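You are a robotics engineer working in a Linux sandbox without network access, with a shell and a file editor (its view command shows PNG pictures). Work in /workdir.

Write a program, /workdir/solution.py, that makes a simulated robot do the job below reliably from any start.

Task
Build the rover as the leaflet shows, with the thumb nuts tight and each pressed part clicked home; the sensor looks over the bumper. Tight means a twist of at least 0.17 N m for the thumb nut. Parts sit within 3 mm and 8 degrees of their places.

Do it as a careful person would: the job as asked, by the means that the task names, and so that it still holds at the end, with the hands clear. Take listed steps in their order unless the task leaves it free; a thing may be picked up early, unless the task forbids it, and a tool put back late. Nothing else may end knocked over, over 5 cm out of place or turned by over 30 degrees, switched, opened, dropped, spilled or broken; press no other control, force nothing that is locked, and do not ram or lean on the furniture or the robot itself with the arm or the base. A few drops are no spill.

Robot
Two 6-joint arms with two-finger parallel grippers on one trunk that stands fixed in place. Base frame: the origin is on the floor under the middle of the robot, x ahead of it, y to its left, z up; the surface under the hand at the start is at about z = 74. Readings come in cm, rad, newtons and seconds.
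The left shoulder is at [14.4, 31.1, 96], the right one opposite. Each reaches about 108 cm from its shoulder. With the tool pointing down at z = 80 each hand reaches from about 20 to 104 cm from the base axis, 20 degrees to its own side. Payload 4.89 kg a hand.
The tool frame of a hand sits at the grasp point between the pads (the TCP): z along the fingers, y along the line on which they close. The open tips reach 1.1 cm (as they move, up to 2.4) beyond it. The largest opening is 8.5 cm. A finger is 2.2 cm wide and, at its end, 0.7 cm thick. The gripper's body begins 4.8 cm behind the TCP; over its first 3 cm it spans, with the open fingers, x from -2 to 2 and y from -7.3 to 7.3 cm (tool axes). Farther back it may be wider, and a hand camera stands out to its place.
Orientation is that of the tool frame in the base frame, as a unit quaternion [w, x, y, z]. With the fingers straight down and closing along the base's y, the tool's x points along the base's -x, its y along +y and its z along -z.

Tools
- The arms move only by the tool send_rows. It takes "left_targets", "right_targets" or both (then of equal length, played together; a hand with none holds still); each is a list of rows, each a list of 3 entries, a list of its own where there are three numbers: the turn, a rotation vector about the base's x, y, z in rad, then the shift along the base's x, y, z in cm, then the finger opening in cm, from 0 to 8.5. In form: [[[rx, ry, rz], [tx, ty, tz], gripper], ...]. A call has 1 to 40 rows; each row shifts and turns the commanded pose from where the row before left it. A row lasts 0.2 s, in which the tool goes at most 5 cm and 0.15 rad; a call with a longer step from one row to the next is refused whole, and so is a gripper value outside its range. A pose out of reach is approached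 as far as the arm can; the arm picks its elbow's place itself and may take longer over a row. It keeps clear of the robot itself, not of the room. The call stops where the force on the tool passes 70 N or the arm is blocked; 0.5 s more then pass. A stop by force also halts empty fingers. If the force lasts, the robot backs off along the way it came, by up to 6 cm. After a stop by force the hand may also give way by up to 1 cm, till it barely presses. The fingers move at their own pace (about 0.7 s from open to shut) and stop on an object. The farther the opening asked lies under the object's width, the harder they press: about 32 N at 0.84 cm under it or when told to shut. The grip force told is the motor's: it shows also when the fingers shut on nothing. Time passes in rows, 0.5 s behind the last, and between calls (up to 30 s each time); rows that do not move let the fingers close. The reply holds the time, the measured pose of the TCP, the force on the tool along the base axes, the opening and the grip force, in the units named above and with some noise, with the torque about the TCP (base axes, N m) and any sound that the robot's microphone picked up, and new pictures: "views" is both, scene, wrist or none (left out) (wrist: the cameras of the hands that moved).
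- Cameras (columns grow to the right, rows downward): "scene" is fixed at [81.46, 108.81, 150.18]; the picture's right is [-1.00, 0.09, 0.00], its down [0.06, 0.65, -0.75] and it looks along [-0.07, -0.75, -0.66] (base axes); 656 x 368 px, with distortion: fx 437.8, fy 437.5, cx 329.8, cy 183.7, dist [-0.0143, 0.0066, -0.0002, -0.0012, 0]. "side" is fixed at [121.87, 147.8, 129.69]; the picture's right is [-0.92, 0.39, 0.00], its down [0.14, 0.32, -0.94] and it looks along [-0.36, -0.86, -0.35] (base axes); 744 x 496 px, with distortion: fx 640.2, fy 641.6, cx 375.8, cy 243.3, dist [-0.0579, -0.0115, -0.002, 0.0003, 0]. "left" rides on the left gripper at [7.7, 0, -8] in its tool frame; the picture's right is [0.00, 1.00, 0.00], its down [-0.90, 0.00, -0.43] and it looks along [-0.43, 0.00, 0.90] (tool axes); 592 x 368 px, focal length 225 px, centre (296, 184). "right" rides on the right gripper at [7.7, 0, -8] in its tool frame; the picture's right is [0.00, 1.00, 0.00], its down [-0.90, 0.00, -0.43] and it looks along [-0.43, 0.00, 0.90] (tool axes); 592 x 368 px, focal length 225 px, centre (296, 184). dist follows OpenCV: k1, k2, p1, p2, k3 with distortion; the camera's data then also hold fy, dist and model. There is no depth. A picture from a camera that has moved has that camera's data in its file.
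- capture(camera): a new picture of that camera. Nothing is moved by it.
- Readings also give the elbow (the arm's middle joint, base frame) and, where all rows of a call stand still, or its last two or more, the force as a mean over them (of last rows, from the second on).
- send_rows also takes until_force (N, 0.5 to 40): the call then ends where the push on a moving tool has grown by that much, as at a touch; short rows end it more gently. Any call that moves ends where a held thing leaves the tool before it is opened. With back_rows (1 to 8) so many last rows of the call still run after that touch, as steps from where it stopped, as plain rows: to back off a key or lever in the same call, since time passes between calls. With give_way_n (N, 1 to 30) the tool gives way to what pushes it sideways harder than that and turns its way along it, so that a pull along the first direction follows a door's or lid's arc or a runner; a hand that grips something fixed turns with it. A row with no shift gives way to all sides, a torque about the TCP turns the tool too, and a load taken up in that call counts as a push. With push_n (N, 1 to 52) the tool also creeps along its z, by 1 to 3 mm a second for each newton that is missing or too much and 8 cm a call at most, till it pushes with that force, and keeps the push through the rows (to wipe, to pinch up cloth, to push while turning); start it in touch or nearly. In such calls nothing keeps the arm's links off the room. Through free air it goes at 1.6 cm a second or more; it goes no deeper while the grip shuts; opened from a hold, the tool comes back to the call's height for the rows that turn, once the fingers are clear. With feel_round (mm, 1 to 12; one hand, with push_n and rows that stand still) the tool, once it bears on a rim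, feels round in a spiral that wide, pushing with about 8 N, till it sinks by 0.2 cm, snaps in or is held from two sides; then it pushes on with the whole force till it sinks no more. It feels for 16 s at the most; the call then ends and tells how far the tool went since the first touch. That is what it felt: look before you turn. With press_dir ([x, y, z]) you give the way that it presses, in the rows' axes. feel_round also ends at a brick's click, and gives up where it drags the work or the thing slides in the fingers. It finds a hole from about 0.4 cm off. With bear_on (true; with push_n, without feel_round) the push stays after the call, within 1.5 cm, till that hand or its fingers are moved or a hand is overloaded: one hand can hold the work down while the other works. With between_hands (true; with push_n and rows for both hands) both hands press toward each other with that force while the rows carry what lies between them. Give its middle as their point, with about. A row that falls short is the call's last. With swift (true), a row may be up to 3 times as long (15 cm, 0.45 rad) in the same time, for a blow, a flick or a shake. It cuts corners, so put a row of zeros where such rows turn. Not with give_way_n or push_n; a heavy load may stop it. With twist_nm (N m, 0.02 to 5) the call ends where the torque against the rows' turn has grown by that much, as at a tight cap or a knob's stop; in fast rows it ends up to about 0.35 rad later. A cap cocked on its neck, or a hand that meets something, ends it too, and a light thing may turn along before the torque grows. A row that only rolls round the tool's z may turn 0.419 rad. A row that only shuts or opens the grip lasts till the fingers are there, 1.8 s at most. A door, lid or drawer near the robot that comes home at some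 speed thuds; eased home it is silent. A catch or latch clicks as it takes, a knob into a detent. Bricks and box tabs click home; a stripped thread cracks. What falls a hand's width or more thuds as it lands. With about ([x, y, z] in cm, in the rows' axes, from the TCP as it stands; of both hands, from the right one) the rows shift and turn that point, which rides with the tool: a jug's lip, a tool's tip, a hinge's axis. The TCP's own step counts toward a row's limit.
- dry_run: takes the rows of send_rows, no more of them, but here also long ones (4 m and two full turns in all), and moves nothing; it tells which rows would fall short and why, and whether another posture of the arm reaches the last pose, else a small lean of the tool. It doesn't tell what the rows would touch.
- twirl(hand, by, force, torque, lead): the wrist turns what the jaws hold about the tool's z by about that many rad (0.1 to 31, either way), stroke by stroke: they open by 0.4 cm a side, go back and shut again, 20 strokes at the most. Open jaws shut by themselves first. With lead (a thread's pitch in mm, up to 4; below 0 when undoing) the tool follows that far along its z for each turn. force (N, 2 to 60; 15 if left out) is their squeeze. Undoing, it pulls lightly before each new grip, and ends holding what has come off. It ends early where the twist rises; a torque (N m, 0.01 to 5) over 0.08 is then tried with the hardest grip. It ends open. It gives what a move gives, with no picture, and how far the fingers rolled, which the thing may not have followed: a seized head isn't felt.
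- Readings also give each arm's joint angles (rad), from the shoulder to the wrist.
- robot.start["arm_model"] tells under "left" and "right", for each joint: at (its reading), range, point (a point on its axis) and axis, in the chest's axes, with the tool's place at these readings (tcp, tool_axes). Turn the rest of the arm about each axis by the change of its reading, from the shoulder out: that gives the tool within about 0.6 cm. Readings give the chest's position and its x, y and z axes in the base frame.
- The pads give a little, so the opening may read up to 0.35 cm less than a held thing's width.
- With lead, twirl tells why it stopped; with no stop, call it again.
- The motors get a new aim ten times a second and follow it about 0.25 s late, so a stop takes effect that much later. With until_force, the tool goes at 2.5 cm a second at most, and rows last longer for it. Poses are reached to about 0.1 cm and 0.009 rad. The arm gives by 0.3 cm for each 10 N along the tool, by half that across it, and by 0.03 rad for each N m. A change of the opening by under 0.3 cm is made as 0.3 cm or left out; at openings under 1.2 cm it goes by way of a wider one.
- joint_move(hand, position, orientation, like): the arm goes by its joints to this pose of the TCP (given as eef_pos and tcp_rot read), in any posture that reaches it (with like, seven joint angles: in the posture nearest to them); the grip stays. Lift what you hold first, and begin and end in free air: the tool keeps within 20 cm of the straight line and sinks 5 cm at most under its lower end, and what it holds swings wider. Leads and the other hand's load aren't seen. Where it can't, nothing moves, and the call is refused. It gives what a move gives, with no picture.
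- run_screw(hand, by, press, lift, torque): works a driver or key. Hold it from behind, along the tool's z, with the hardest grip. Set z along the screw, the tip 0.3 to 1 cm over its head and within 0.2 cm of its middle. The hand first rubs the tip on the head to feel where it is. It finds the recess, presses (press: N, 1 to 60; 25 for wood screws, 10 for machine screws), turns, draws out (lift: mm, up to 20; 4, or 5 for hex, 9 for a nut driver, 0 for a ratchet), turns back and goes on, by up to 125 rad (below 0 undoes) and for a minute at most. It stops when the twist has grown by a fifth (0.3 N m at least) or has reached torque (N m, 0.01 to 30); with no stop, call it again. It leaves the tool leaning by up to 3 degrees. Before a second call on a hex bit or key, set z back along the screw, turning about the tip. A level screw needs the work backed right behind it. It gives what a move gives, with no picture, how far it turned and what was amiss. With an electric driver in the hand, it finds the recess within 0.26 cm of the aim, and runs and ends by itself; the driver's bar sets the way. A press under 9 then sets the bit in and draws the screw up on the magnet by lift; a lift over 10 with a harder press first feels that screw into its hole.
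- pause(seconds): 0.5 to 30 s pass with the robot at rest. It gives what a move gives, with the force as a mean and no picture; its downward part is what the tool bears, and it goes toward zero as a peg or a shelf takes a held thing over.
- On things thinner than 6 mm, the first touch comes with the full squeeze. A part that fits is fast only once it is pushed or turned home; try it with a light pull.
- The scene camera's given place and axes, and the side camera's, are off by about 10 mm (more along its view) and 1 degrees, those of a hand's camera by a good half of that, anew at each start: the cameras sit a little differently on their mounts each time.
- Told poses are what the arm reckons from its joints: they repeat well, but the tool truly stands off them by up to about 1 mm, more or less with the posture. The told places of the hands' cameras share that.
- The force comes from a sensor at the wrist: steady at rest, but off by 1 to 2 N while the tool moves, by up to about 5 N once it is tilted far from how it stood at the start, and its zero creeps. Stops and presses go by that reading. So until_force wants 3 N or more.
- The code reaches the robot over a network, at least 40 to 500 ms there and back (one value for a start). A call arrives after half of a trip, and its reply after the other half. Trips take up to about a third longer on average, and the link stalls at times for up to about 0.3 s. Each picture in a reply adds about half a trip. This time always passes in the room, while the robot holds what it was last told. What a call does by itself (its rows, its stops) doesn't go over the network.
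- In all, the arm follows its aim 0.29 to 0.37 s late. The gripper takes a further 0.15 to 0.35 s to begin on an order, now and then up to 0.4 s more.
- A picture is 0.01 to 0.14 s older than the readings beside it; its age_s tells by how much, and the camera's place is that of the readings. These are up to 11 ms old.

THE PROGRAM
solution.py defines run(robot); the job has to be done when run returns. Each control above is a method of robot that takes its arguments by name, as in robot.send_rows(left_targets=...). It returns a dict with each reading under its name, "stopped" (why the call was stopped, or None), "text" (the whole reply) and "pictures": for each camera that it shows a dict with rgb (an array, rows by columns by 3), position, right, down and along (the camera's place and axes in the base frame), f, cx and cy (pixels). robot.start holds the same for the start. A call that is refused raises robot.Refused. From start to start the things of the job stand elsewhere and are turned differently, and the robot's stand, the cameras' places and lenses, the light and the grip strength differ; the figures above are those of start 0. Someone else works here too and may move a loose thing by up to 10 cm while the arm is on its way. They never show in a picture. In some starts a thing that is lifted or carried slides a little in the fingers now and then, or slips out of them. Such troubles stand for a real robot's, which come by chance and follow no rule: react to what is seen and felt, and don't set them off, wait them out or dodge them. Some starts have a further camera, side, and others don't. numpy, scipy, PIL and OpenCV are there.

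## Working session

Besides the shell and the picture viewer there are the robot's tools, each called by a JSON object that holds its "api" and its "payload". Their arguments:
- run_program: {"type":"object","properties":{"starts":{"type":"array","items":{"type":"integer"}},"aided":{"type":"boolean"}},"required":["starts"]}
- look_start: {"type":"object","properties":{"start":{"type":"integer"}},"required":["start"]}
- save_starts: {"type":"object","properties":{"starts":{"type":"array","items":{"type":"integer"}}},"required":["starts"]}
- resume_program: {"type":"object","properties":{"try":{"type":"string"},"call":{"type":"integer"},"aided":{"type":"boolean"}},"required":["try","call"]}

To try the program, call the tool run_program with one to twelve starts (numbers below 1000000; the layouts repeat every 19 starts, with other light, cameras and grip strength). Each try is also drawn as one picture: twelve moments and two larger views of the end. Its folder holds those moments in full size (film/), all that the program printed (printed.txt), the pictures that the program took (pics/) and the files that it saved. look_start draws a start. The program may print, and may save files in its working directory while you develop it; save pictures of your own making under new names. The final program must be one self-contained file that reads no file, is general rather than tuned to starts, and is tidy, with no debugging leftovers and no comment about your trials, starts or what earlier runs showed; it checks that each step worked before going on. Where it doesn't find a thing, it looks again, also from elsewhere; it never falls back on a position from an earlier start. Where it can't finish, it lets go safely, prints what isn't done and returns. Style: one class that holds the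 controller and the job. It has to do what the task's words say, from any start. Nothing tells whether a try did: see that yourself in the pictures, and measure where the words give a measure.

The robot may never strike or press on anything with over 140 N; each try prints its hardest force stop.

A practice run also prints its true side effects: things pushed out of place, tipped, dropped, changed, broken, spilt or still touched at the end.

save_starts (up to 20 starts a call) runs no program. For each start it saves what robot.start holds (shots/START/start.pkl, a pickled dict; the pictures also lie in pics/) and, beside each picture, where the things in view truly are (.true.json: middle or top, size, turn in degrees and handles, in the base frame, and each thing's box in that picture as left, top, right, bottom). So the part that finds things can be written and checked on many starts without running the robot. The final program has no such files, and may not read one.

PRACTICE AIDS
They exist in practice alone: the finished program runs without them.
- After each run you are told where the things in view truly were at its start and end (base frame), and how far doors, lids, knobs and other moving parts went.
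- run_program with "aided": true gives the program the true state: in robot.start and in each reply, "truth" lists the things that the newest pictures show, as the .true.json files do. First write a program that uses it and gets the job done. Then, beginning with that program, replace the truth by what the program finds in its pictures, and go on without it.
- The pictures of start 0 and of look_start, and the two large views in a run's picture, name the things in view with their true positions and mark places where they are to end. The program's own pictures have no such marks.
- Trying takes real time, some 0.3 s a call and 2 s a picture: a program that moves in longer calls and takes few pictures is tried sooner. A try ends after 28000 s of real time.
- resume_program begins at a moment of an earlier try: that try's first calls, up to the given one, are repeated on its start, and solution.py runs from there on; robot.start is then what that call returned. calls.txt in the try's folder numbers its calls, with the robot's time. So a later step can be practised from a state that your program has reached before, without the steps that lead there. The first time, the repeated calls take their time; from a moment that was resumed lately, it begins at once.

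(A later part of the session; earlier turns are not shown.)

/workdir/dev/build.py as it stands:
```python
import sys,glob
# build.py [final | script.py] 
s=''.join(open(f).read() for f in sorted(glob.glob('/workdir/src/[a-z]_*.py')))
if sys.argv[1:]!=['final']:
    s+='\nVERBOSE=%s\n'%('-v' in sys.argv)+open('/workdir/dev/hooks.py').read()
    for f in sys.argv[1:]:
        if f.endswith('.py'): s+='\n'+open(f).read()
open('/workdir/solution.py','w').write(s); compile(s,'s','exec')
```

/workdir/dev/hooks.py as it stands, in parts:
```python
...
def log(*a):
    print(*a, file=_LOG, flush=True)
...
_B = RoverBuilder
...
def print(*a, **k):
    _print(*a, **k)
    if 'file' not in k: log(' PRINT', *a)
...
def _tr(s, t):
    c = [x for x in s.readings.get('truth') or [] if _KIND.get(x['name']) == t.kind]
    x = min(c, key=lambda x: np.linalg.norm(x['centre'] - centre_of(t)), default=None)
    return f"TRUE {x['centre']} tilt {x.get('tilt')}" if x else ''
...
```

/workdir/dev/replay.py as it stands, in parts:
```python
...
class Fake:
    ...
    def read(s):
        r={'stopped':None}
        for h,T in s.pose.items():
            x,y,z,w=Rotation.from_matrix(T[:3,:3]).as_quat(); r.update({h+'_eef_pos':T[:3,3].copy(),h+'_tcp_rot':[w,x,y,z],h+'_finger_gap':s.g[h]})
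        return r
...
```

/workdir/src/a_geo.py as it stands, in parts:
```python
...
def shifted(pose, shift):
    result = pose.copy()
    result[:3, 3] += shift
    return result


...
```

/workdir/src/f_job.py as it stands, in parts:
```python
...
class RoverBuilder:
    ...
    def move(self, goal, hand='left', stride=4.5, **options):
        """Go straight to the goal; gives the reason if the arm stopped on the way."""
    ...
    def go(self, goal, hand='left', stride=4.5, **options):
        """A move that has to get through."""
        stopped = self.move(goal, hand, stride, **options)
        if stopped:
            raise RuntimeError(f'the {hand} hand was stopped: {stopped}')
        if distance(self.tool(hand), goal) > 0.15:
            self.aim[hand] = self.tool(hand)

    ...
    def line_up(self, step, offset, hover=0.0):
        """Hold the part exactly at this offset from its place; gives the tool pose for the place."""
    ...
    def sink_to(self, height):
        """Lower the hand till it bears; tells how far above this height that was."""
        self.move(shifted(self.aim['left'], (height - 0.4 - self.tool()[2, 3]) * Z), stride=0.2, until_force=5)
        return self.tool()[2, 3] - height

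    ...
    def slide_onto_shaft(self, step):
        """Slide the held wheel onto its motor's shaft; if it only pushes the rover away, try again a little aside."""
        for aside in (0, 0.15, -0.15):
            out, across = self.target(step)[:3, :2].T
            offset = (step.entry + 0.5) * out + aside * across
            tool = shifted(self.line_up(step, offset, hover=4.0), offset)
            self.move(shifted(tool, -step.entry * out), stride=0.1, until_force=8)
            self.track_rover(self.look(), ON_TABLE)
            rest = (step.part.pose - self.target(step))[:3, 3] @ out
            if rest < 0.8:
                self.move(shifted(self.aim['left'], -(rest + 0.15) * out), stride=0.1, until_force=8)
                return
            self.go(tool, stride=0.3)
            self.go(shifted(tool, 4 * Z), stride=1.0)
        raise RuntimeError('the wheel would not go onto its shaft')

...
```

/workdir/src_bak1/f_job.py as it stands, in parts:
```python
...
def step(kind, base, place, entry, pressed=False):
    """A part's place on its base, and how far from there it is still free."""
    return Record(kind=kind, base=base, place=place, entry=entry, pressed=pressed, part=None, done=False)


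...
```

```bash
cd /workdir; python3 - <<'E'
p='src/f_job.py'; s=open(p).read()
old="""            offset = (step.entry + 0.5) * out + aside * across
            tool = shifted(self.line_up(step, offset, hover=4.0), offset)
            self.move(shifted(tool, -step.entry * out), stride=0.1, until_force=8)
"""
new="""            offset = (step.entry + 0.5) * out + aside * across + 0.5 * Z
            # On its shaft the wheel only just clears the table, so a touch of the table gives its height.
            self.sink_to(self.line_up(step, offset, hover=3.5)[2, 3])
            tool = shifted(self.aim['left'], 0.11 * Z)
            self.go(tool)
            self.move(shifted(tool, -step.entry * out), stride=0.1, until_force=8)
"""
assert old in s; open(p,'w').write(s.replace(old,new))
E
cat > dev/wheels.py <<'E'
_co0 = _B.carry_out
def _carry_out(self, step):
    if 19 - len(self.steps) >= 7: raise RuntimeError('limit')
    return _co0(self, step)
_B.carry_out = _carry_out
class _Cap(BaseException): pass
_c1 = _B.call
def _capped(self, control, **k):
    if self.readings.get('t', 0) > 900: raise _Cap()
    r = _c1(self, control, **k)
    if control == 'capture' and self.held and self.held.kind == 'wheel': log(' WHEELZ', _tr(self, self.held))
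    return r
_B.call = _capped
_b0 = _B.build
def _build(self):
    try: _b0(self)
    except _Cap: print('CAP')
_B.build = _build
E
python3 dev/build.py dev/wheels.py; nproc
```

```text
2
```

{"api": "run_program", "payload": {"starts": [267,262,300,314], "aided": true}}

```text
start 267: the program ran to its end; ended at 448 s after 234 calls; force stops 0; side effects: none; picture: runs/043_start267/film.png
truly, at the start (base frame, cm): rover chassis middle [83.5, 30.6, 77.4], turned -142.0 degrees; gear motor middle [99.6, 31.8, 75.2], turned 65.0 degrees; gear motor middle [94.9, 40.3, 75.2], turned 62.0 degrees; rover battery middle [104.1, 60.0, 75.1], turned -164.0 degrees; spacer middle [66.9, 27.5, 75.8], turned -97.0 degrees; spacer middle [60.0, 24.6, 75.8], turned -165.0 degrees; spacer middle [58.0, 30.4, 75.8], turned -137.0 degrees; rover deck middle [71.6, 14.5, 76.3], turned -142.0 degrees; motor clip middle [92.9, 48.4, 75.5], turned -131.0 degrees; rover wheel middle [111.6, 51.8, 77.6], turned -49.0 degrees; motor clip middle [84.5, 48.3, 75.5], turned -109.0 degrees; rover wheel middle [107.2, 48.3, 77.6], turned -49.0 degrees; bumper middle [92.8, 59.8, 75.1], turned -116.0 degrees; thumb nut middle [57.4, 17.1, 74.6], turned -144.0 degrees; thumb nut middle [49.3, 14.4, 74.6], turned -144.0 degrees; thumb nut middle [43.2, 2.4, 74.6], turned -153.0 degrees
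truly, at the end (base frame, cm): rover chassis middle [83.4, 30.4, 77.4], turned -142.0 degrees; gear motor middle [80.1, 28.2, 76.8], turned -151.0 degrees; gear motor middle [86.3, 33.1, 76.8], turned -142.0 degrees; rover battery middle [104.1, 60.0, 75.1], turned -164.0 degrees; spacer middle [66.9, 27.5, 75.8], turned -97.0 degrees; spacer middle [60.0, 24.6, 75.8], turned -165.0 degrees; spacer middle [58.0, 30.4, 75.8], turned -137.0 degrees; rover deck middle [71.6, 14.5, 76.3], turned -142.0 degrees; motor clip middle [79.7, 27.9, 77.0], turned -142.0 degrees; rover wheel middle [88.8, 35.0, 76.8], turned -52.0 degrees; motor clip middle [86.7, 33.5, 77.0], turned -142.0 degrees; rover wheel middle [77.7, 26.3, 76.8], turned -52.0 degrees; bumper middle [78.6, 36.6, 76.6], turned -142.0 degrees; thumb nut middle [57.4, 17.1, 74.6], turned -144.0 degrees; thumb nut middle [49.3, 14.4, 74.6], turned -144.0 degrees; thumb nut middle [43.2, 2.4, 74.6], turned -153.0 degrees
Stopped, as limit. Not done: battery, spacer, spacer, spacer, deck, nut, nut, nut, sensor, controller, beacon, antenna.

start 262: the program ran to its end; ended at 545 s after 270 calls; force stops 0; side effects: none; picture: runs/043_start262/film.png
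truly, at the start (base frame, cm): rover chassis middle [82.7, 27.9, 77.4], turned -118.0 degrees; gear motor middle [90.4, 39.7, 75.2], turned 47.0 degrees; gear motor middle [101.6, 23.8, 75.2], turned 69.0 degrees; rover battery middle [101.1, 58.4, 75.1], turned -138.0 degrees; spacer middle [64.3, 35.3, 75.8], turned -138.0 degrees; spacer middle [55.7, 28.2, 75.8], turned -117.0 degrees; spacer middle [60.5, 32.3, 75.8], turned -151.0 degrees; rover deck middle [66.2, 15.7, 76.3], turned -131.0 degrees; motor clip middle [93.1, 48.2, 75.5], turned -134.0 degrees; rover wheel middle [108.7, 54.0, 77.6], turned -51.0 degrees; motor clip middle [98.7, 45.2, 75.5], turned -137.0 degrees; rover wheel middle [104.1, 50.7, 77.6], turned -51.0 degrees; bumper middle [84.7, 53.3, 75.1], turned -121.0 degrees; thumb nut middle [52.0, 16.8, 74.6], turned -136.0 degrees; thumb nut middle [46.1, 17.7, 74.6], turned -119.0 degrees; thumb nut middle [40.0, 7.9, 74.6], turned -167.0 degrees
truly, at the end (base frame, cm): rover chassis middle [82.5, 27.8, 77.4], turned -118.0 degrees; gear motor middle [84.1, 31.5, 76.8], turned 63.0 degrees; gear motor middle [80.3, 24.4, 76.8], turned 62.0 degrees; rover battery middle [101.1, 58.4, 75.1], turned -138.0 degrees; spacer middle [64.3, 35.3, 75.8], turned -138.0 degrees; spacer middle [55.7, 28.2, 75.8], turned -117.0 degrees; spacer middle [60.5, 32.3, 75.8], turned -151.0 degrees; rover deck middle [66.2, 15.7, 76.3], turned -131.0 degrees; motor clip middle [84.3, 31.9, 77.0], turned -117.0 degrees; rover wheel middle [85.6, 34.3, 76.8], turned -28.0 degrees; motor clip middle [80.1, 24.0, 77.0], turned -118.0 degrees; rover wheel middle [78.9, 21.6, 76.8], turned -27.0 degrees; bumper middle [75.6, 31.4, 76.6], turned -118.0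 degrees; thumb nut middle [52.0, 16.8, 74.6], turned -136.0 degrees; thumb nut middle [46.1, 17.7, 74.6], turned -119.0 degrees; thumb nut middle [40.0, 7.9, 74.6], turned -167.0 degrees
Stopped, as limit. Not done: battery, spacer, spacer, spacer, deck, nut, nut, nut, sensor, controller, beacon, antenna.

start 300: the program ran to its end; ended at 468 s after 256 calls; force stops 0; side effects: none; picture: runs/043_start300/film.png
truly, at the start (base frame, cm): rover chassis middle [82.7, 27.9, 77.4], turned -118.0 degrees; gear motor middle [90.4, 39.7, 75.2], turned 47.0 degrees; gear motor middle [101.6, 23.8, 75.2], turned 69.0 degrees; rover battery middle [101.1, 58.4, 75.1], turned -138.0 degrees; spacer middle [64.3, 35.3, 75.8], turned -138.0 degrees; spacer middle [55.7, 28.2, 75.8], turned -117.0 degrees; spacer middle [60.5, 32.3, 75.8], turned -151.0 degrees; rover deck middle [66.2, 15.7, 76.3], turned -131.0 degrees; motor clip middle [93.1, 48.3, 75.5], turned -134.0 degrees; rover wheel middle [108.7, 54.0, 77.6], turned -51.0 degrees; motor clip middle [98.7, 45.2, 75.5], turned -137.0 degrees; rover wheel middle [104.1, 50.7, 77.6], turned -51.0 degrees; bumper middle [84.7, 53.3, 75.1], turned -121.0 degrees; thumb nut middle [52.0, 16.8, 74.6], turned -136.0 degrees; thumb nut middle [46.1, 17.7, 74.6], turned -119.0 degrees; thumb nut middle [40.0, 7.9, 74.6], turned -167.0 degrees
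truly, at the end (base frame, cm): rover chassis middle [82.2, 27.4, 77.4], turned -118.0 degrees; gear motor middle [83.8, 31.2, 76.8], turned 62.0 degrees; gear motor middle [80.0, 24.0, 76.8], turned 62.0 degrees; rover battery middle [101.1, 58.4, 75.1], turned -138.0 degrees; spacer middle [64.3, 35.3, 75.8], turned -138.0 degrees; spacer middle [55.7, 28.2, 75.8], turned -117.0 degrees; spacer middle [60.5, 32.3, 75.8], turned -151.0 degrees; rover deck middle [66.2, 15.7, 76.3], turned -131.0 degrees; motor clip middle [84.0, 31.5, 77.0], turned -117.0 degrees; rover wheel middle [85.2, 33.9, 76.8], turned -27.0 degrees; motor clip middle [79.8, 23.6, 77.0], turned -118.0 degrees; rover wheel middle [78.5, 21.3, 76.8], turned -28.0 degrees; bumper middle [75.3, 31.1, 76.6], turned -118.0 degrees; thumb nut middle [52.0, 16.8, 74.6], turned -136.0 degrees; thumb nut middle [46.1, 17.7, 74.6], turned -119.0 degrees; thumb nut middle [40.0, 7.9, 74.6], turned -167.0 degrees
Stopped, as limit. Not done: battery, spacer, spacer, spacer, deck, nut, nut, nut, sensor, controller, beacon, antenna.

start 314: the program ran to its end; ended at 542 s after 277 calls; force stops 0; side effects: none; picture: runs/043_start314/film.png
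truly, at the start (base frame, cm): rover chassis middle [80.9, 32.3, 77.4], turned -148.0 degrees; gear motor middle [91.9, 40.2, 75.2], turned 64.0 degrees; gear motor middle [103.9, 37.1, 75.2], turned 81.0 degrees; rover battery middle [102.5, 59.7, 75.1], turned -117.0 degrees; spacer middle [63.9, 36.6, 75.8], turned -148.0 degrees; spacer middle [60.6, 33.4, 75.8], turned -129.0 degrees; spacer middle [59.2, 25.8, 75.8], turned -127.0 degrees; rover deck middle [69.1, 18.7, 76.3], turned -132.0 degrees; motor clip middle [92.2, 51.3, 75.5], turned -122.0 degrees; rover wheel middle [112.7, 51.4, 77.6], turned -65.0 degrees; motor clip middle [85.7, 50.4, 75.5], turned -147.0 degrees; rover wheel middle [107.5, 49.3, 77.6], turned -65.0 degrees; bumper middle [93.9, 61.1, 75.1], turned -133.0 degrees; thumb nut middle [53.0, 19.4, 74.6], turned -129.0 degrees; thumb nut middle [48.4, 12.3, 74.6], turned -132.0 degrees; thumb nut middle [46.8, 17.9, 74.6], turned -153.0 degrees
truly, at the end (base frame, cm): rover chassis middle [80.8, 32.1, 77.4], turned -148.0 degrees; gear motor middle [84.1, 34.5, 76.8], turned 32.0 degrees; gear motor middle [77.2, 30.3, 76.8], turned 32.0 degrees; rover battery middle [102.5, 59.7, 75.1], turned -117.0 degrees; spacer middle [63.9, 36.6, 75.8], turned -148.0 degrees; spacer middle [60.6, 33.4, 75.8], turned -129.0 degrees; spacer middle [59.2, 25.8, 75.8], turned -127.0 degrees; rover deck middle [69.1, 18.7, 76.3], turned -132.0 degrees; motor clip middle [76.8, 30.1, 77.0], turned -148.0 degrees; rover wheel middle [86.7, 36.2, 76.8], turned -58.0 degrees; motor clip middle [84.4, 34.8, 77.0], turned -148.0 degrees; rover wheel middle [74.6, 28.6, 76.8], turned -58.0 degrees; bumper middle [76.7, 38.8, 76.6], turned -148.0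 degrees; thumb nut middle [53.0, 19.4, 74.6], turned -129.0 degrees; thumb nut middle [48.4, 12.3, 74.6], turned -132.0 degrees; thumb nut middle [46.8, 17.9, 74.6], turned -153.0 degrees
Setback: the fingers missed the motor.
Stopped, as limit. Not done: battery, spacer, spacer, spacer, deck, nut, nut, nut, sensor, controller, beacon, antenna.
```

```bash
cd /workdir; for s in 267 262 300 314; do echo == $s; grep -B3 -A11 " sink wheel" runs/043_start$s/log.txt | grep -v "track\|look" | cut -c1-175; done
```

```text
== 267
  #142 t266.6 send_ l n8 [ 0.06  0.04 -3.73]  -> [76.25, 25.2, 78.2] F[-0.2 -0.1 -1.6] M[ 0.01 -0.03  0.  ] g5.51/37.8  
  #143 t268.0 send_ l n5 [ 0.    0.   -0.87] {'until_force': 5} -> [76.26, 25.19, 77.92] F[ 0.3  0.1 -0.1] M[-0.05  0.01  0.01] g5.51/38.0  STOP  the force on the tool changed
 sink wheel 0.19
  #144 t268.9 send_ l n1 [0.   0.   0.11]  -> [76.3, 25.08, 78.01] F[ 0.3  0.6 -0.8] M[-0.12  0.03 -0.01] g5.51/37.7  
  #145 t272.1 send_ l n12 [ 0.94  0.74 -0.  ] {'until_force': 8} -> [77.25, 25.88, 77.98] F[-1.   0.  -1.3] M[ 0.02 -0.04  0.01] g5.51/37.4  
 WHEELZ TRUE [77.2, 25.9, 76.9] tilt 91
  #147 t275.0 send_ l n7 [ 0.54  0.43 -0.  ] {'until_force': 8} -> [77.78, 26.23, 77.99] F[-2.2 -0.5 -1. ] M[-0.16  0.03  0.04] g5.51/37.7  
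  #148 t277.0 send_ l n1 [0. 0. 0.]  -> [77.87, 26.27, 77.99] F[-0.2  0.8 -1.3] M[-0.14 -0.03  0.02] g6.35/0.0  
  #149 t278.4 send_ l n3 [ 0.03 -0.14  4.46]  -> [77.84, 26.18, 82.52] F[ 0.4  0.6 -1.3] M[-0.1   0.04  0.  ] g6.35/0.1  
 SITS wheel True sup0.68 d [ 0.06  0.03 -0.05] r[ 0.2 -1.7 -0.2] fast False
--
  #188 t353.8 send_ l n8 [ 0.01 -0.   -3.51]  -> [90.24, 36.25, 78.02] F[-0.2  0.  -1.1] M[-0.02 -0.02  0.02] g5.6/38.5  
  #189 t355.4 send_ l n5 [ 0.    0.   -0.83] {'until_force': 5} -> [90.24, 36.22, 77.85] F[-0.5  0.4 -0.1] M[-0.07 -0.06  0.02] g5.6/37.8  STOP  the force on the tool changed 
 sink wheel 0.26
  #190 t356.4 send_ l n1 [0.   0.   0.11]  -> [90.22, 36.22, 77.92] F[-0.5  0.7 -1.2] M[-0.12 -0.07  0.02] g5.6/38.1  
  #191 t359.5 send_ l n12 [-0.94 -0.75  0.  ] {'until_force': 8} -> [89.25, 35.54, 77.94] F[-0.2  1.2 -1.3] M[-0.15 -0.06  0.  ] g5.6/38.2  
 WHEELZ TRUE [89.3, 35.6, 76.9] tilt 89
  #193 t362.7 send_ l n8 [-0.57 -0.45  0.  ] {'until_force': 8} -> [88.81, 35.07, 77.93] F[ 1.3  2.2 -0.8] M[-0.11 -0.11  0.05] g5.6/37.7  
  #194 t364.1 send_ l n1 [0. 0. 0.]  -> [88.7, 35.05, 77.95] F[-0.5  0.4 -0.9] M[-0.06 -0.08  0.02] g6.29/0.1  
  #195 t365.4 send_ l n3 [-0.07 -0.01  4.49]  -> [88.68, 35.05, 82.45] F[-0.6  0.4 -0.9] M[-0.07 -0.08 -0.01] g6.29/0.0  
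 SITS wheel True sup0.75 d [0.12 0.02 0.  ] r[-0.7 -0.2  0. ] fast False
== 262
  #186 t384.4 send_ l n7 [-0.08 -0.03 -3.5 ]  -> [77.99, 20.1, 78.52] F[-0.4 -1.  -0.2] M[ 0.14 -0.04  0.  ] g5.5/39.7  
  #187 t386.4 send_ l n5 [ 0.    0.   -0.92] {'until_force': 5} -> [77.99, 20.09, 77.96] F[-0.5 -0.1  0.4] M[ 0.   -0.07  0.  ] g5.5/39.6  STOP  the force on the tool changed 
 sink wheel -0.04
  #188 t387.5 send_ l n1 [0.   0.   0.11]  -> [78.0, 20.09, 78.06] F[-0.1 -0.1 -0.4] M[ 0.    0.   -0.02] g5.5/39.4  
  #189 t390.8 send_ l n12 [ 0.57  1.06 -0.  ] {'until_force': 8} -> [78.59, 21.22, 78.09] F[ 0.  -0.6 -0.7] M[ 0.06  0.02 -0.01] g5.5/39.2  
 WHEELZ TRUE [78.6, 21.3, 76.9] tilt 90
  #191 t393.9 send_ l n7 [ 0.31  0.57 -0.  ] {'until_force': 8} -> [78.84, 21.71, 78.05] F[-1.8 -2.9  0.1] M[ 0.08 -0.11 -0.04] g5.5/40.3  
  #192 t395.4 send_ l n1 [0. 0. 0.]  -> [78.84, 21.71, 78.05] F[-0.8 -0.2 -0.1] M[ 0.02 -0.11 -0.01] g6.37/0.1  
  #193 t396.9 send_ l n3 [-0.03 -0.01  4.48]  -> [78.83, 21.72, 82.49] F[ 0.1 -0.3 -0.5] M[ 0.04  0.02 -0.01] g6.37/0.1  
 SITS wheel True sup0.71 d [ 0.06 -0.05  0.04] r[ 0.2 -1.7 -0.1] fast False
--
  #228 t466.4 send_ l n8 [-0.01  0.   -3.52]  -> [86.37, 35.78, 78.38] F[-0.1  0.  -0.5] M[-0.02  0.01  0.  ] g5.5/39.9  
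  #229 t468.3 send_ l n5 [ 0.    0.   -0.96] {'until_force': 5} -> [86.41, 35.78, 77.83] F[-0.4  0.1  0.6] M[-0.01 -0.02  0.  ] g5.5/40.1  STOP  the force on the tool changed 
 sink wheel 0.01
  #230 t469.4 send_ l n1 [0.   0.   0.11]  -> [86.41, 35.77, 77.9] F[-0.5 -0.2 -0.3] M[ 0.03 -0.06  0.  ] g5.5/39.6  
  #231 t472.7 send_ l n12 [-0.57 -1.06  0.  ] {'until_force': 8} -> [85.79, 34.68, 77.92] F[-0.4  0.2 -0.7] M[-0.03 -0.04 -0.02] g5.5/39.5  
 WHEELZ TRUE [85.8, 34.8, 76.9] tilt 90
  #233 t476.0 send_ l n6 [-0.27 -0.51  0.  ] {'until_force': 8} -> [85.56, 34.24, 77.93] F[ 0.9  2.5 -1.4] M[-0.01  0.03 -0.03] g5.5/40.0  
  #234 t477.5 send_ l n1 [0. 0. 0.]  -> [85.56, 34.23, 77.93] F[ 0.1  0.6 -0.3] M[-0.08  0.03 -0.01] g6.34/0.1  
  #235 t479.0 send_ l n3 [-0.02 -0.01  4.49]  -> [85.49, 34.22, 82.4] F[-0.1  0.  -0.5] M[ 0.01  0.02 -0.02] g6.34/0.0  
 SITS wheel True sup0.71 d [ 0.09 -0.01  0.01] r[ 0.4  0.8 -0.1] fast False
== 300
  #163 t301.3 send_ l n8 [-0.01 -0.03 -3.51]  -> [78.07, 20.4, 78.52] F[ 0.2 -0.1 -0.2] M[0.01 0.05 0.01] g5.52/34.1  
  #164 t303.1 send_ l n5 [ 0.    0.   -0.94] {'until_force': 5} -> [78.09, 20.39, 77.93] F[ 0.9 -0.4 -0.1] M[0.06 0.08 0.  ] g5.52/33.5  STOP  the force on the tool changed by
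 sink wheel -0.05
  #165 t304.1 send_ l n1 [0.   0.   0.11]  -> [78.08, 20.38, 78.05] F[ 0.5 -0.7 -0.3] M[0.1  0.08 0.  ] g5.52/33.7  
  #166 t307.5 send_ l n13 [ 0.58  1.05 -0.  ] {'until_force': 8} -> [78.6, 21.46, 77.97] F[ 0.  -0.5 -0.5] M[0.07 0.01 0.01] g5.52/33.4  
 WHEELZ TRUE [78.6, 21.4, 76.8] tilt 90
  #168 t310.3 send_ l n7 [ 0.33  0.6  -0.  ] {'until_force': 8} -> [78.89, 22.01, 78.02] F[-1.  -2.9 -0.3] M[ 0.09  0.03 -0.02] g5.52/33.7  
  #169 t311.7 send_ l n1 [0. 0. 0.]  -> [78.9, 22.05, 78.02] F[ 0.2 -0.6 -0.4] M[ 0.08  0.02 -0.01] g6.36/0.0  
  #170 t313.1 send_ l n3 [-0.11  0.04  4.48]  -> [78.85, 22.06, 82.49] F[ 0.7  0.1 -0.2] M[-0.02  0.1   0.  ] g6.36/0.0  
 SITS wheel True sup0.54 d [ 0.03 -0.05 -0.01] r[ 0.3 -0.9  0.4] fast False
--
  #205 t378.8 send_ l n8 [-0.02 -0.09 -3.53]  -> [86.62, 35.99, 78.42] F[0.3 0.  0. ] M[-0.01  0.05  0.  ] g5.52/34.3  
  #206 t380.7 send_ l n5 [ 0.    0.   -0.92] {'until_force': 5} -> [86.64, 35.96, 77.88] F[ 0.7 -0.1  0.7] M[0.01 0.11 0.01] g5.52/33.4  STOP  the force on the tool changed by
 sink wheel -0.02
  #207 t381.7 send_ l n1 [0.   0.   0.11]  -> [86.64, 35.97, 77.94] F[ 0.6  0.1 -0.4] M[-0.01  0.1   0.  ] g5.52/34.3  
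  #208 t384.9 send_ l n12 [-0.58 -1.05  0.  ] {'until_force': 8} -> [86.13, 34.93, 77.91] F[ 1.4  2.7 -0.2] M[ 0.    0.08 -0.01] g5.52/33.9  
 WHEELZ TRUE [86.1, 34.9, 76.9] tilt 90
  #210 t387.6 send_ l n4 [ 0.58  1.05 -0.  ]  -> [86.57, 35.94, 77.91] F[ 0.3 -0.5 -0.9] M[0.08 0.05 0.01] g5.52/33.7  
  #211 t389.2 send_ l n4 [0. 0. 4.]  -> [86.58, 35.91, 81.97] F[ 0.6 -0.2 -0.6] M[ 0.03  0.1  -0.01] g5.52/33.9  
  #212 t390.4 send_ l n2 [-0.59 -0.38 -0.09]  -> [86.09, 35.55, 81.86] F[ 1.   0.3 -0.8] M[-0.03  0.16 -0.01] g5.52/33.8  
 WHEELZ TRUE [86.1, 35.6, 80.8] tilt 90
 load wheel d [ 0.01 -0.   -0.02] r[-0. -0.  0.] true[-0.07 -0.04 -0.  ] 
  #214 t393.5 send_ l n8 [ 0.   -0.01 -3.52]  -> [86.1, 35.53, 78.32] F[ 0.6 -0.1 -0.3] M[0.01 0.09 0.  ] g5.52/33.9  
  #215 t395.4 send_ l n5 [ 0.    0.   -0.84] {'until_force': 5} -> [86.04, 35.58, 77.86] F[ 1.  -0.2  0.4] M[0.04 0.08 0.01] g5.52/34.0  STOP  the force on the tool changed by
 sink wheel -0.02
  #216 t396.4 send_ l n1 [0.   0.   0.11]  -> [86.06, 35.57, 77.93] F[ 0.3 -0.3 -0.9] M[0.04 0.04 0.01] g5.52/33.6  
  #217 t399.8 send_ l n13 [-0.57 -1.06  0.  ] {'until_force': 8} -> [85.53, 34.5, 77.92] F[ 0.5  0.1 -0.9] M[ 0.    0.1  -0.01] g5.52/33.5  
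 WHEELZ TRUE [85.5, 34.5, 76.8] tilt 90
  #219 t403.2 send_ l n8 [-0.36 -0.67  0.  ] {'until_force': 8} -> [85.23, 33.95, 77.94] F[ 1.5  2.5 -0.8] M[ 0.02  0.1  -0.02] g5.52/33.3  
  #220 t404.6 send_ l n1 [0. 0. 0.]  -> [85.23, 33.85, 77.94] F[ 0.7  0.4 -0.6] M[-0.05  0.11  0.  ] g6.31/0.0  
  #221 t406.1 send_ l n3 [ 0.09 -0.01  4.47]  -> [85.29, 33.8, 82.37] F[ 0.  -0.4 -1. ] M[ 0.06  0.   -0.01] g6.31/0.0  
 SITS wheel True sup0.72 d [ 0.13  0.04 -0.03] r[ 0.9  0.8 -0.1] fast False
== 314
  #195 t379.9 send_ l n8 [-0.1  -0.07 -3.51]  -> [73.08, 27.88, 78.47] F[1.  0.  0.5] M[0.01 0.17 0.02] g5.55/39.5  
  #196 t381.7 send_ l n5 [ 0.    0.   -0.89] {'until_force': 5} -> [73.09, 27.89, 77.93] F[ 0.3 -0.4  1.1] M[0.06 0.05 0.02] g5.55/39.9  STOP  the force on the tool changed by
 sink wheel -0.05
  #197 t382.7 send_ l n1 [0.   0.   0.11]  -> [73.11, 27.87, 78.03] F[0.6 0.3 0.2] M[-0.03  0.1   0.02] g5.55/39.9  
  #198 t385.9 send_ l n12 [ 1.02  0.63 -0.  ] {'until_force': 8} -> [74.19, 28.44, 78.02] F[0.2 0.6 0.3] M[-0.04  0.07  0.02] g5.55/40.0  
 WHEELZ TRUE [74.3, 28.5, 76.9] tilt 90
  #200 t389.0 send_ l n7 [ 0.51  0.31 -0.  ] {'until_force': 8} -> [74.64, 28.68, 78.03] F[-2.  -0.2 -0.8] M[-0.08  0.03  0.02] g5.55/39.7  
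  #201 t390.4 send_ l n1 [0. 0. 0.]  -> [74.75, 28.7, 78.06] F[-0.3  0.1  0.6] M[-0.03 -0.02  0.  ] g6.35/0.1  
  #202 t392.1 send_ l n4 [ 0.11 -0.15  4.52]  -> [74.75, 28.59, 82.52] F[1.  0.2 0. ] M[-0.03  0.16  0.01] g6.35/0.0  
 SITS wheel True sup0.65 d [ 0.02  0.04 -0.04] r[ 0.1 -1.3  0.1] fast False
--
  #237 t466.5 send_ l n8 [ 0.08 -0.01 -3.52]  -> [88.32, 37.22, 78.36] F[ 0.  -0.2  1.2] M[0.01 0.01 0.03] g5.55/40.0  
  #238 t468.4 send_ l n5 [ 0.    0.   -0.89] {'until_force': 5} -> [88.33, 37.24, 77.81] F[ 1.1 -0.2  2. ] M[0.   0.15 0.03] g5.55/40.0  STOP  the force on the tool changed by
 sink wheel -0.06
  #239 t469.5 send_ l n1 [0.   0.   0.11]  -> [88.33, 37.23, 77.92] F[ 1.  -0.4  0.6] M[0.05 0.14 0.01] g5.55/39.7  
  #240 t472.9 send_ l n13 [-1.02 -0.63  0.  ] {'until_force': 8} -> [87.26, 36.52, 77.88] F[0.5 0.6 0.3] M[-0.09  0.08  0.01] g5.55/39.3  
 WHEELZ TRUE [87.2, 36.5, 76.8] tilt 90
  #242 t476.3 send_ l n7 [-0.54 -0.34  0.  ] {'until_force': 8} -> [86.77, 36.18, 77.94] F[ 2.8  1.8 -0.2] M[-0.02  0.11 -0.01] g5.55/39.9  
  #243 t478.4 send_ l n1 [0. 0. 0.]  -> [86.69, 36.17, 77.96] F[0.7 0.  0.1] M[0.02 0.11 0.01] g6.33/0.0  
  #244 t480.0 send_ l n4 [-0.09 -0.13  4.54]  -> [86.61, 36.04, 82.45] F[-0.4  0.3  0.1] M[-0.04 -0.04  0.01] g6.33/0.0  
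 SITS wheel True sup0.73 d [ 0.09 -0.03 -0.04] r[0.8 0.4 0. ] fast False
```

```bash
cd /workdir; rm -rf src_bak10; cp -r src src_bak10; python3 dev/build.py final; awk 'length>120' solution.py | wc -l; python3 -m pyflakes solution.py 2>&1 | head; grep -n "open(\|pickle\|truth\|^class \|^import\|^from" solution.py; grep -n "#" solution.py | cut -c1-170; sed -n 1,20p solution.py
```

```text
0
python3.13: No module named pyflakes
7:from functools import lru_cache
8:from itertools import product
9:from types import SimpleNamespace as Record
11:import cv2
12:import numpy as np
13:from numpy.linalg import inv as inverse
14:from scipy.spatial.transform import Rotation
1208:class RoverBuilder:
21:# ------------------------------------------------------------------------------------ frames
76:# ------------------------------------------------------------------------------------ shapes
183:# ------------------------------------------------------------------------------------ the parts
272:# The turns about their upright and about their x axis after which things look the same again.
376:# ------------------------------------------------------------------------------------ pictures
381:# Ranges of hue (degrees), saturation and brightness for the colours; overexposed pixels have a brightness of their own.
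483:# ------------------------------------------------------------------------------------ fitting by edges
592:# ------------------------------------------------------------------------------------ finding by colours
594:# For each kind: its most telling colour, and that colour's height and area.
602:# The likeness by which a thing is found beyond doubt, is taken if nothing better turns up, and is worth a closer look.
604:# The least support by which a thing is still seen.
772:# ------------------------------------------------------------------------------------ finding strays
894:    # Of poses that look much alike, the one that explains the most edges is the better.
898:# ------------------------------------------------------------------------------------ the arms
903:# The height that the bulky joint at the end of the forearm keeps above the table.
994:# ------------------------------------------------------------------------------------ grips
1007:# How far the tool can tilt near the table: at all, and with the camera underneath.
1167:# ------------------------------------------------------------------------------------ the job
1192:# Reach and bearing of the left hand for views of the whole table, as seen from its shoulder.
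1194:# Heights at which the hand may travel (0 for straight on), and the reach that it then keeps to spare.
1198:# The twist at the wrist that a nut is turned to, and the least that will do, with a margin for the hand's push.
1200:# How far a pose may be off, along and about the axes.
1228:    # -------------------------------------------------------------------------------- moving
1236:        # A pressed part snaps as it goes home, and pops if it comes out again.
1323:    # -------------------------------------------------------------------------------- looking
1424:        # A wheel that is seen edge-on doesn't show how far it has rolled.
1519:    # -------------------------------------------------------------------------------- handling
1651:    # -------------------------------------------------------------------------------- assembling
1707:            # On its shaft the wheel only just clears the table, so a touch of the table gives its height.
"""Builds the practice rover with the left hand, step by step as its leaflet shows.

Lengths are in cm and angles in rad. Poses are 4 x 4 transforms in the robot's base frame.
Each part is a union of coloured convex solids. That model is matched to the pictures of the
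hand camera, first by its colours and then by its edges, and it also serves to plan grips.
"""
from functools import lru_cache
from itertools import product
from types import SimpleNamespace as Record

import cv2
import numpy as np
from numpy.linalg import inv as inverse
from scipy.spatial.transform import Rotation

X, Y, Z = np.eye(3)
TURN = 2 * np.pi
TABLE_HEIGHT = 74.0
```

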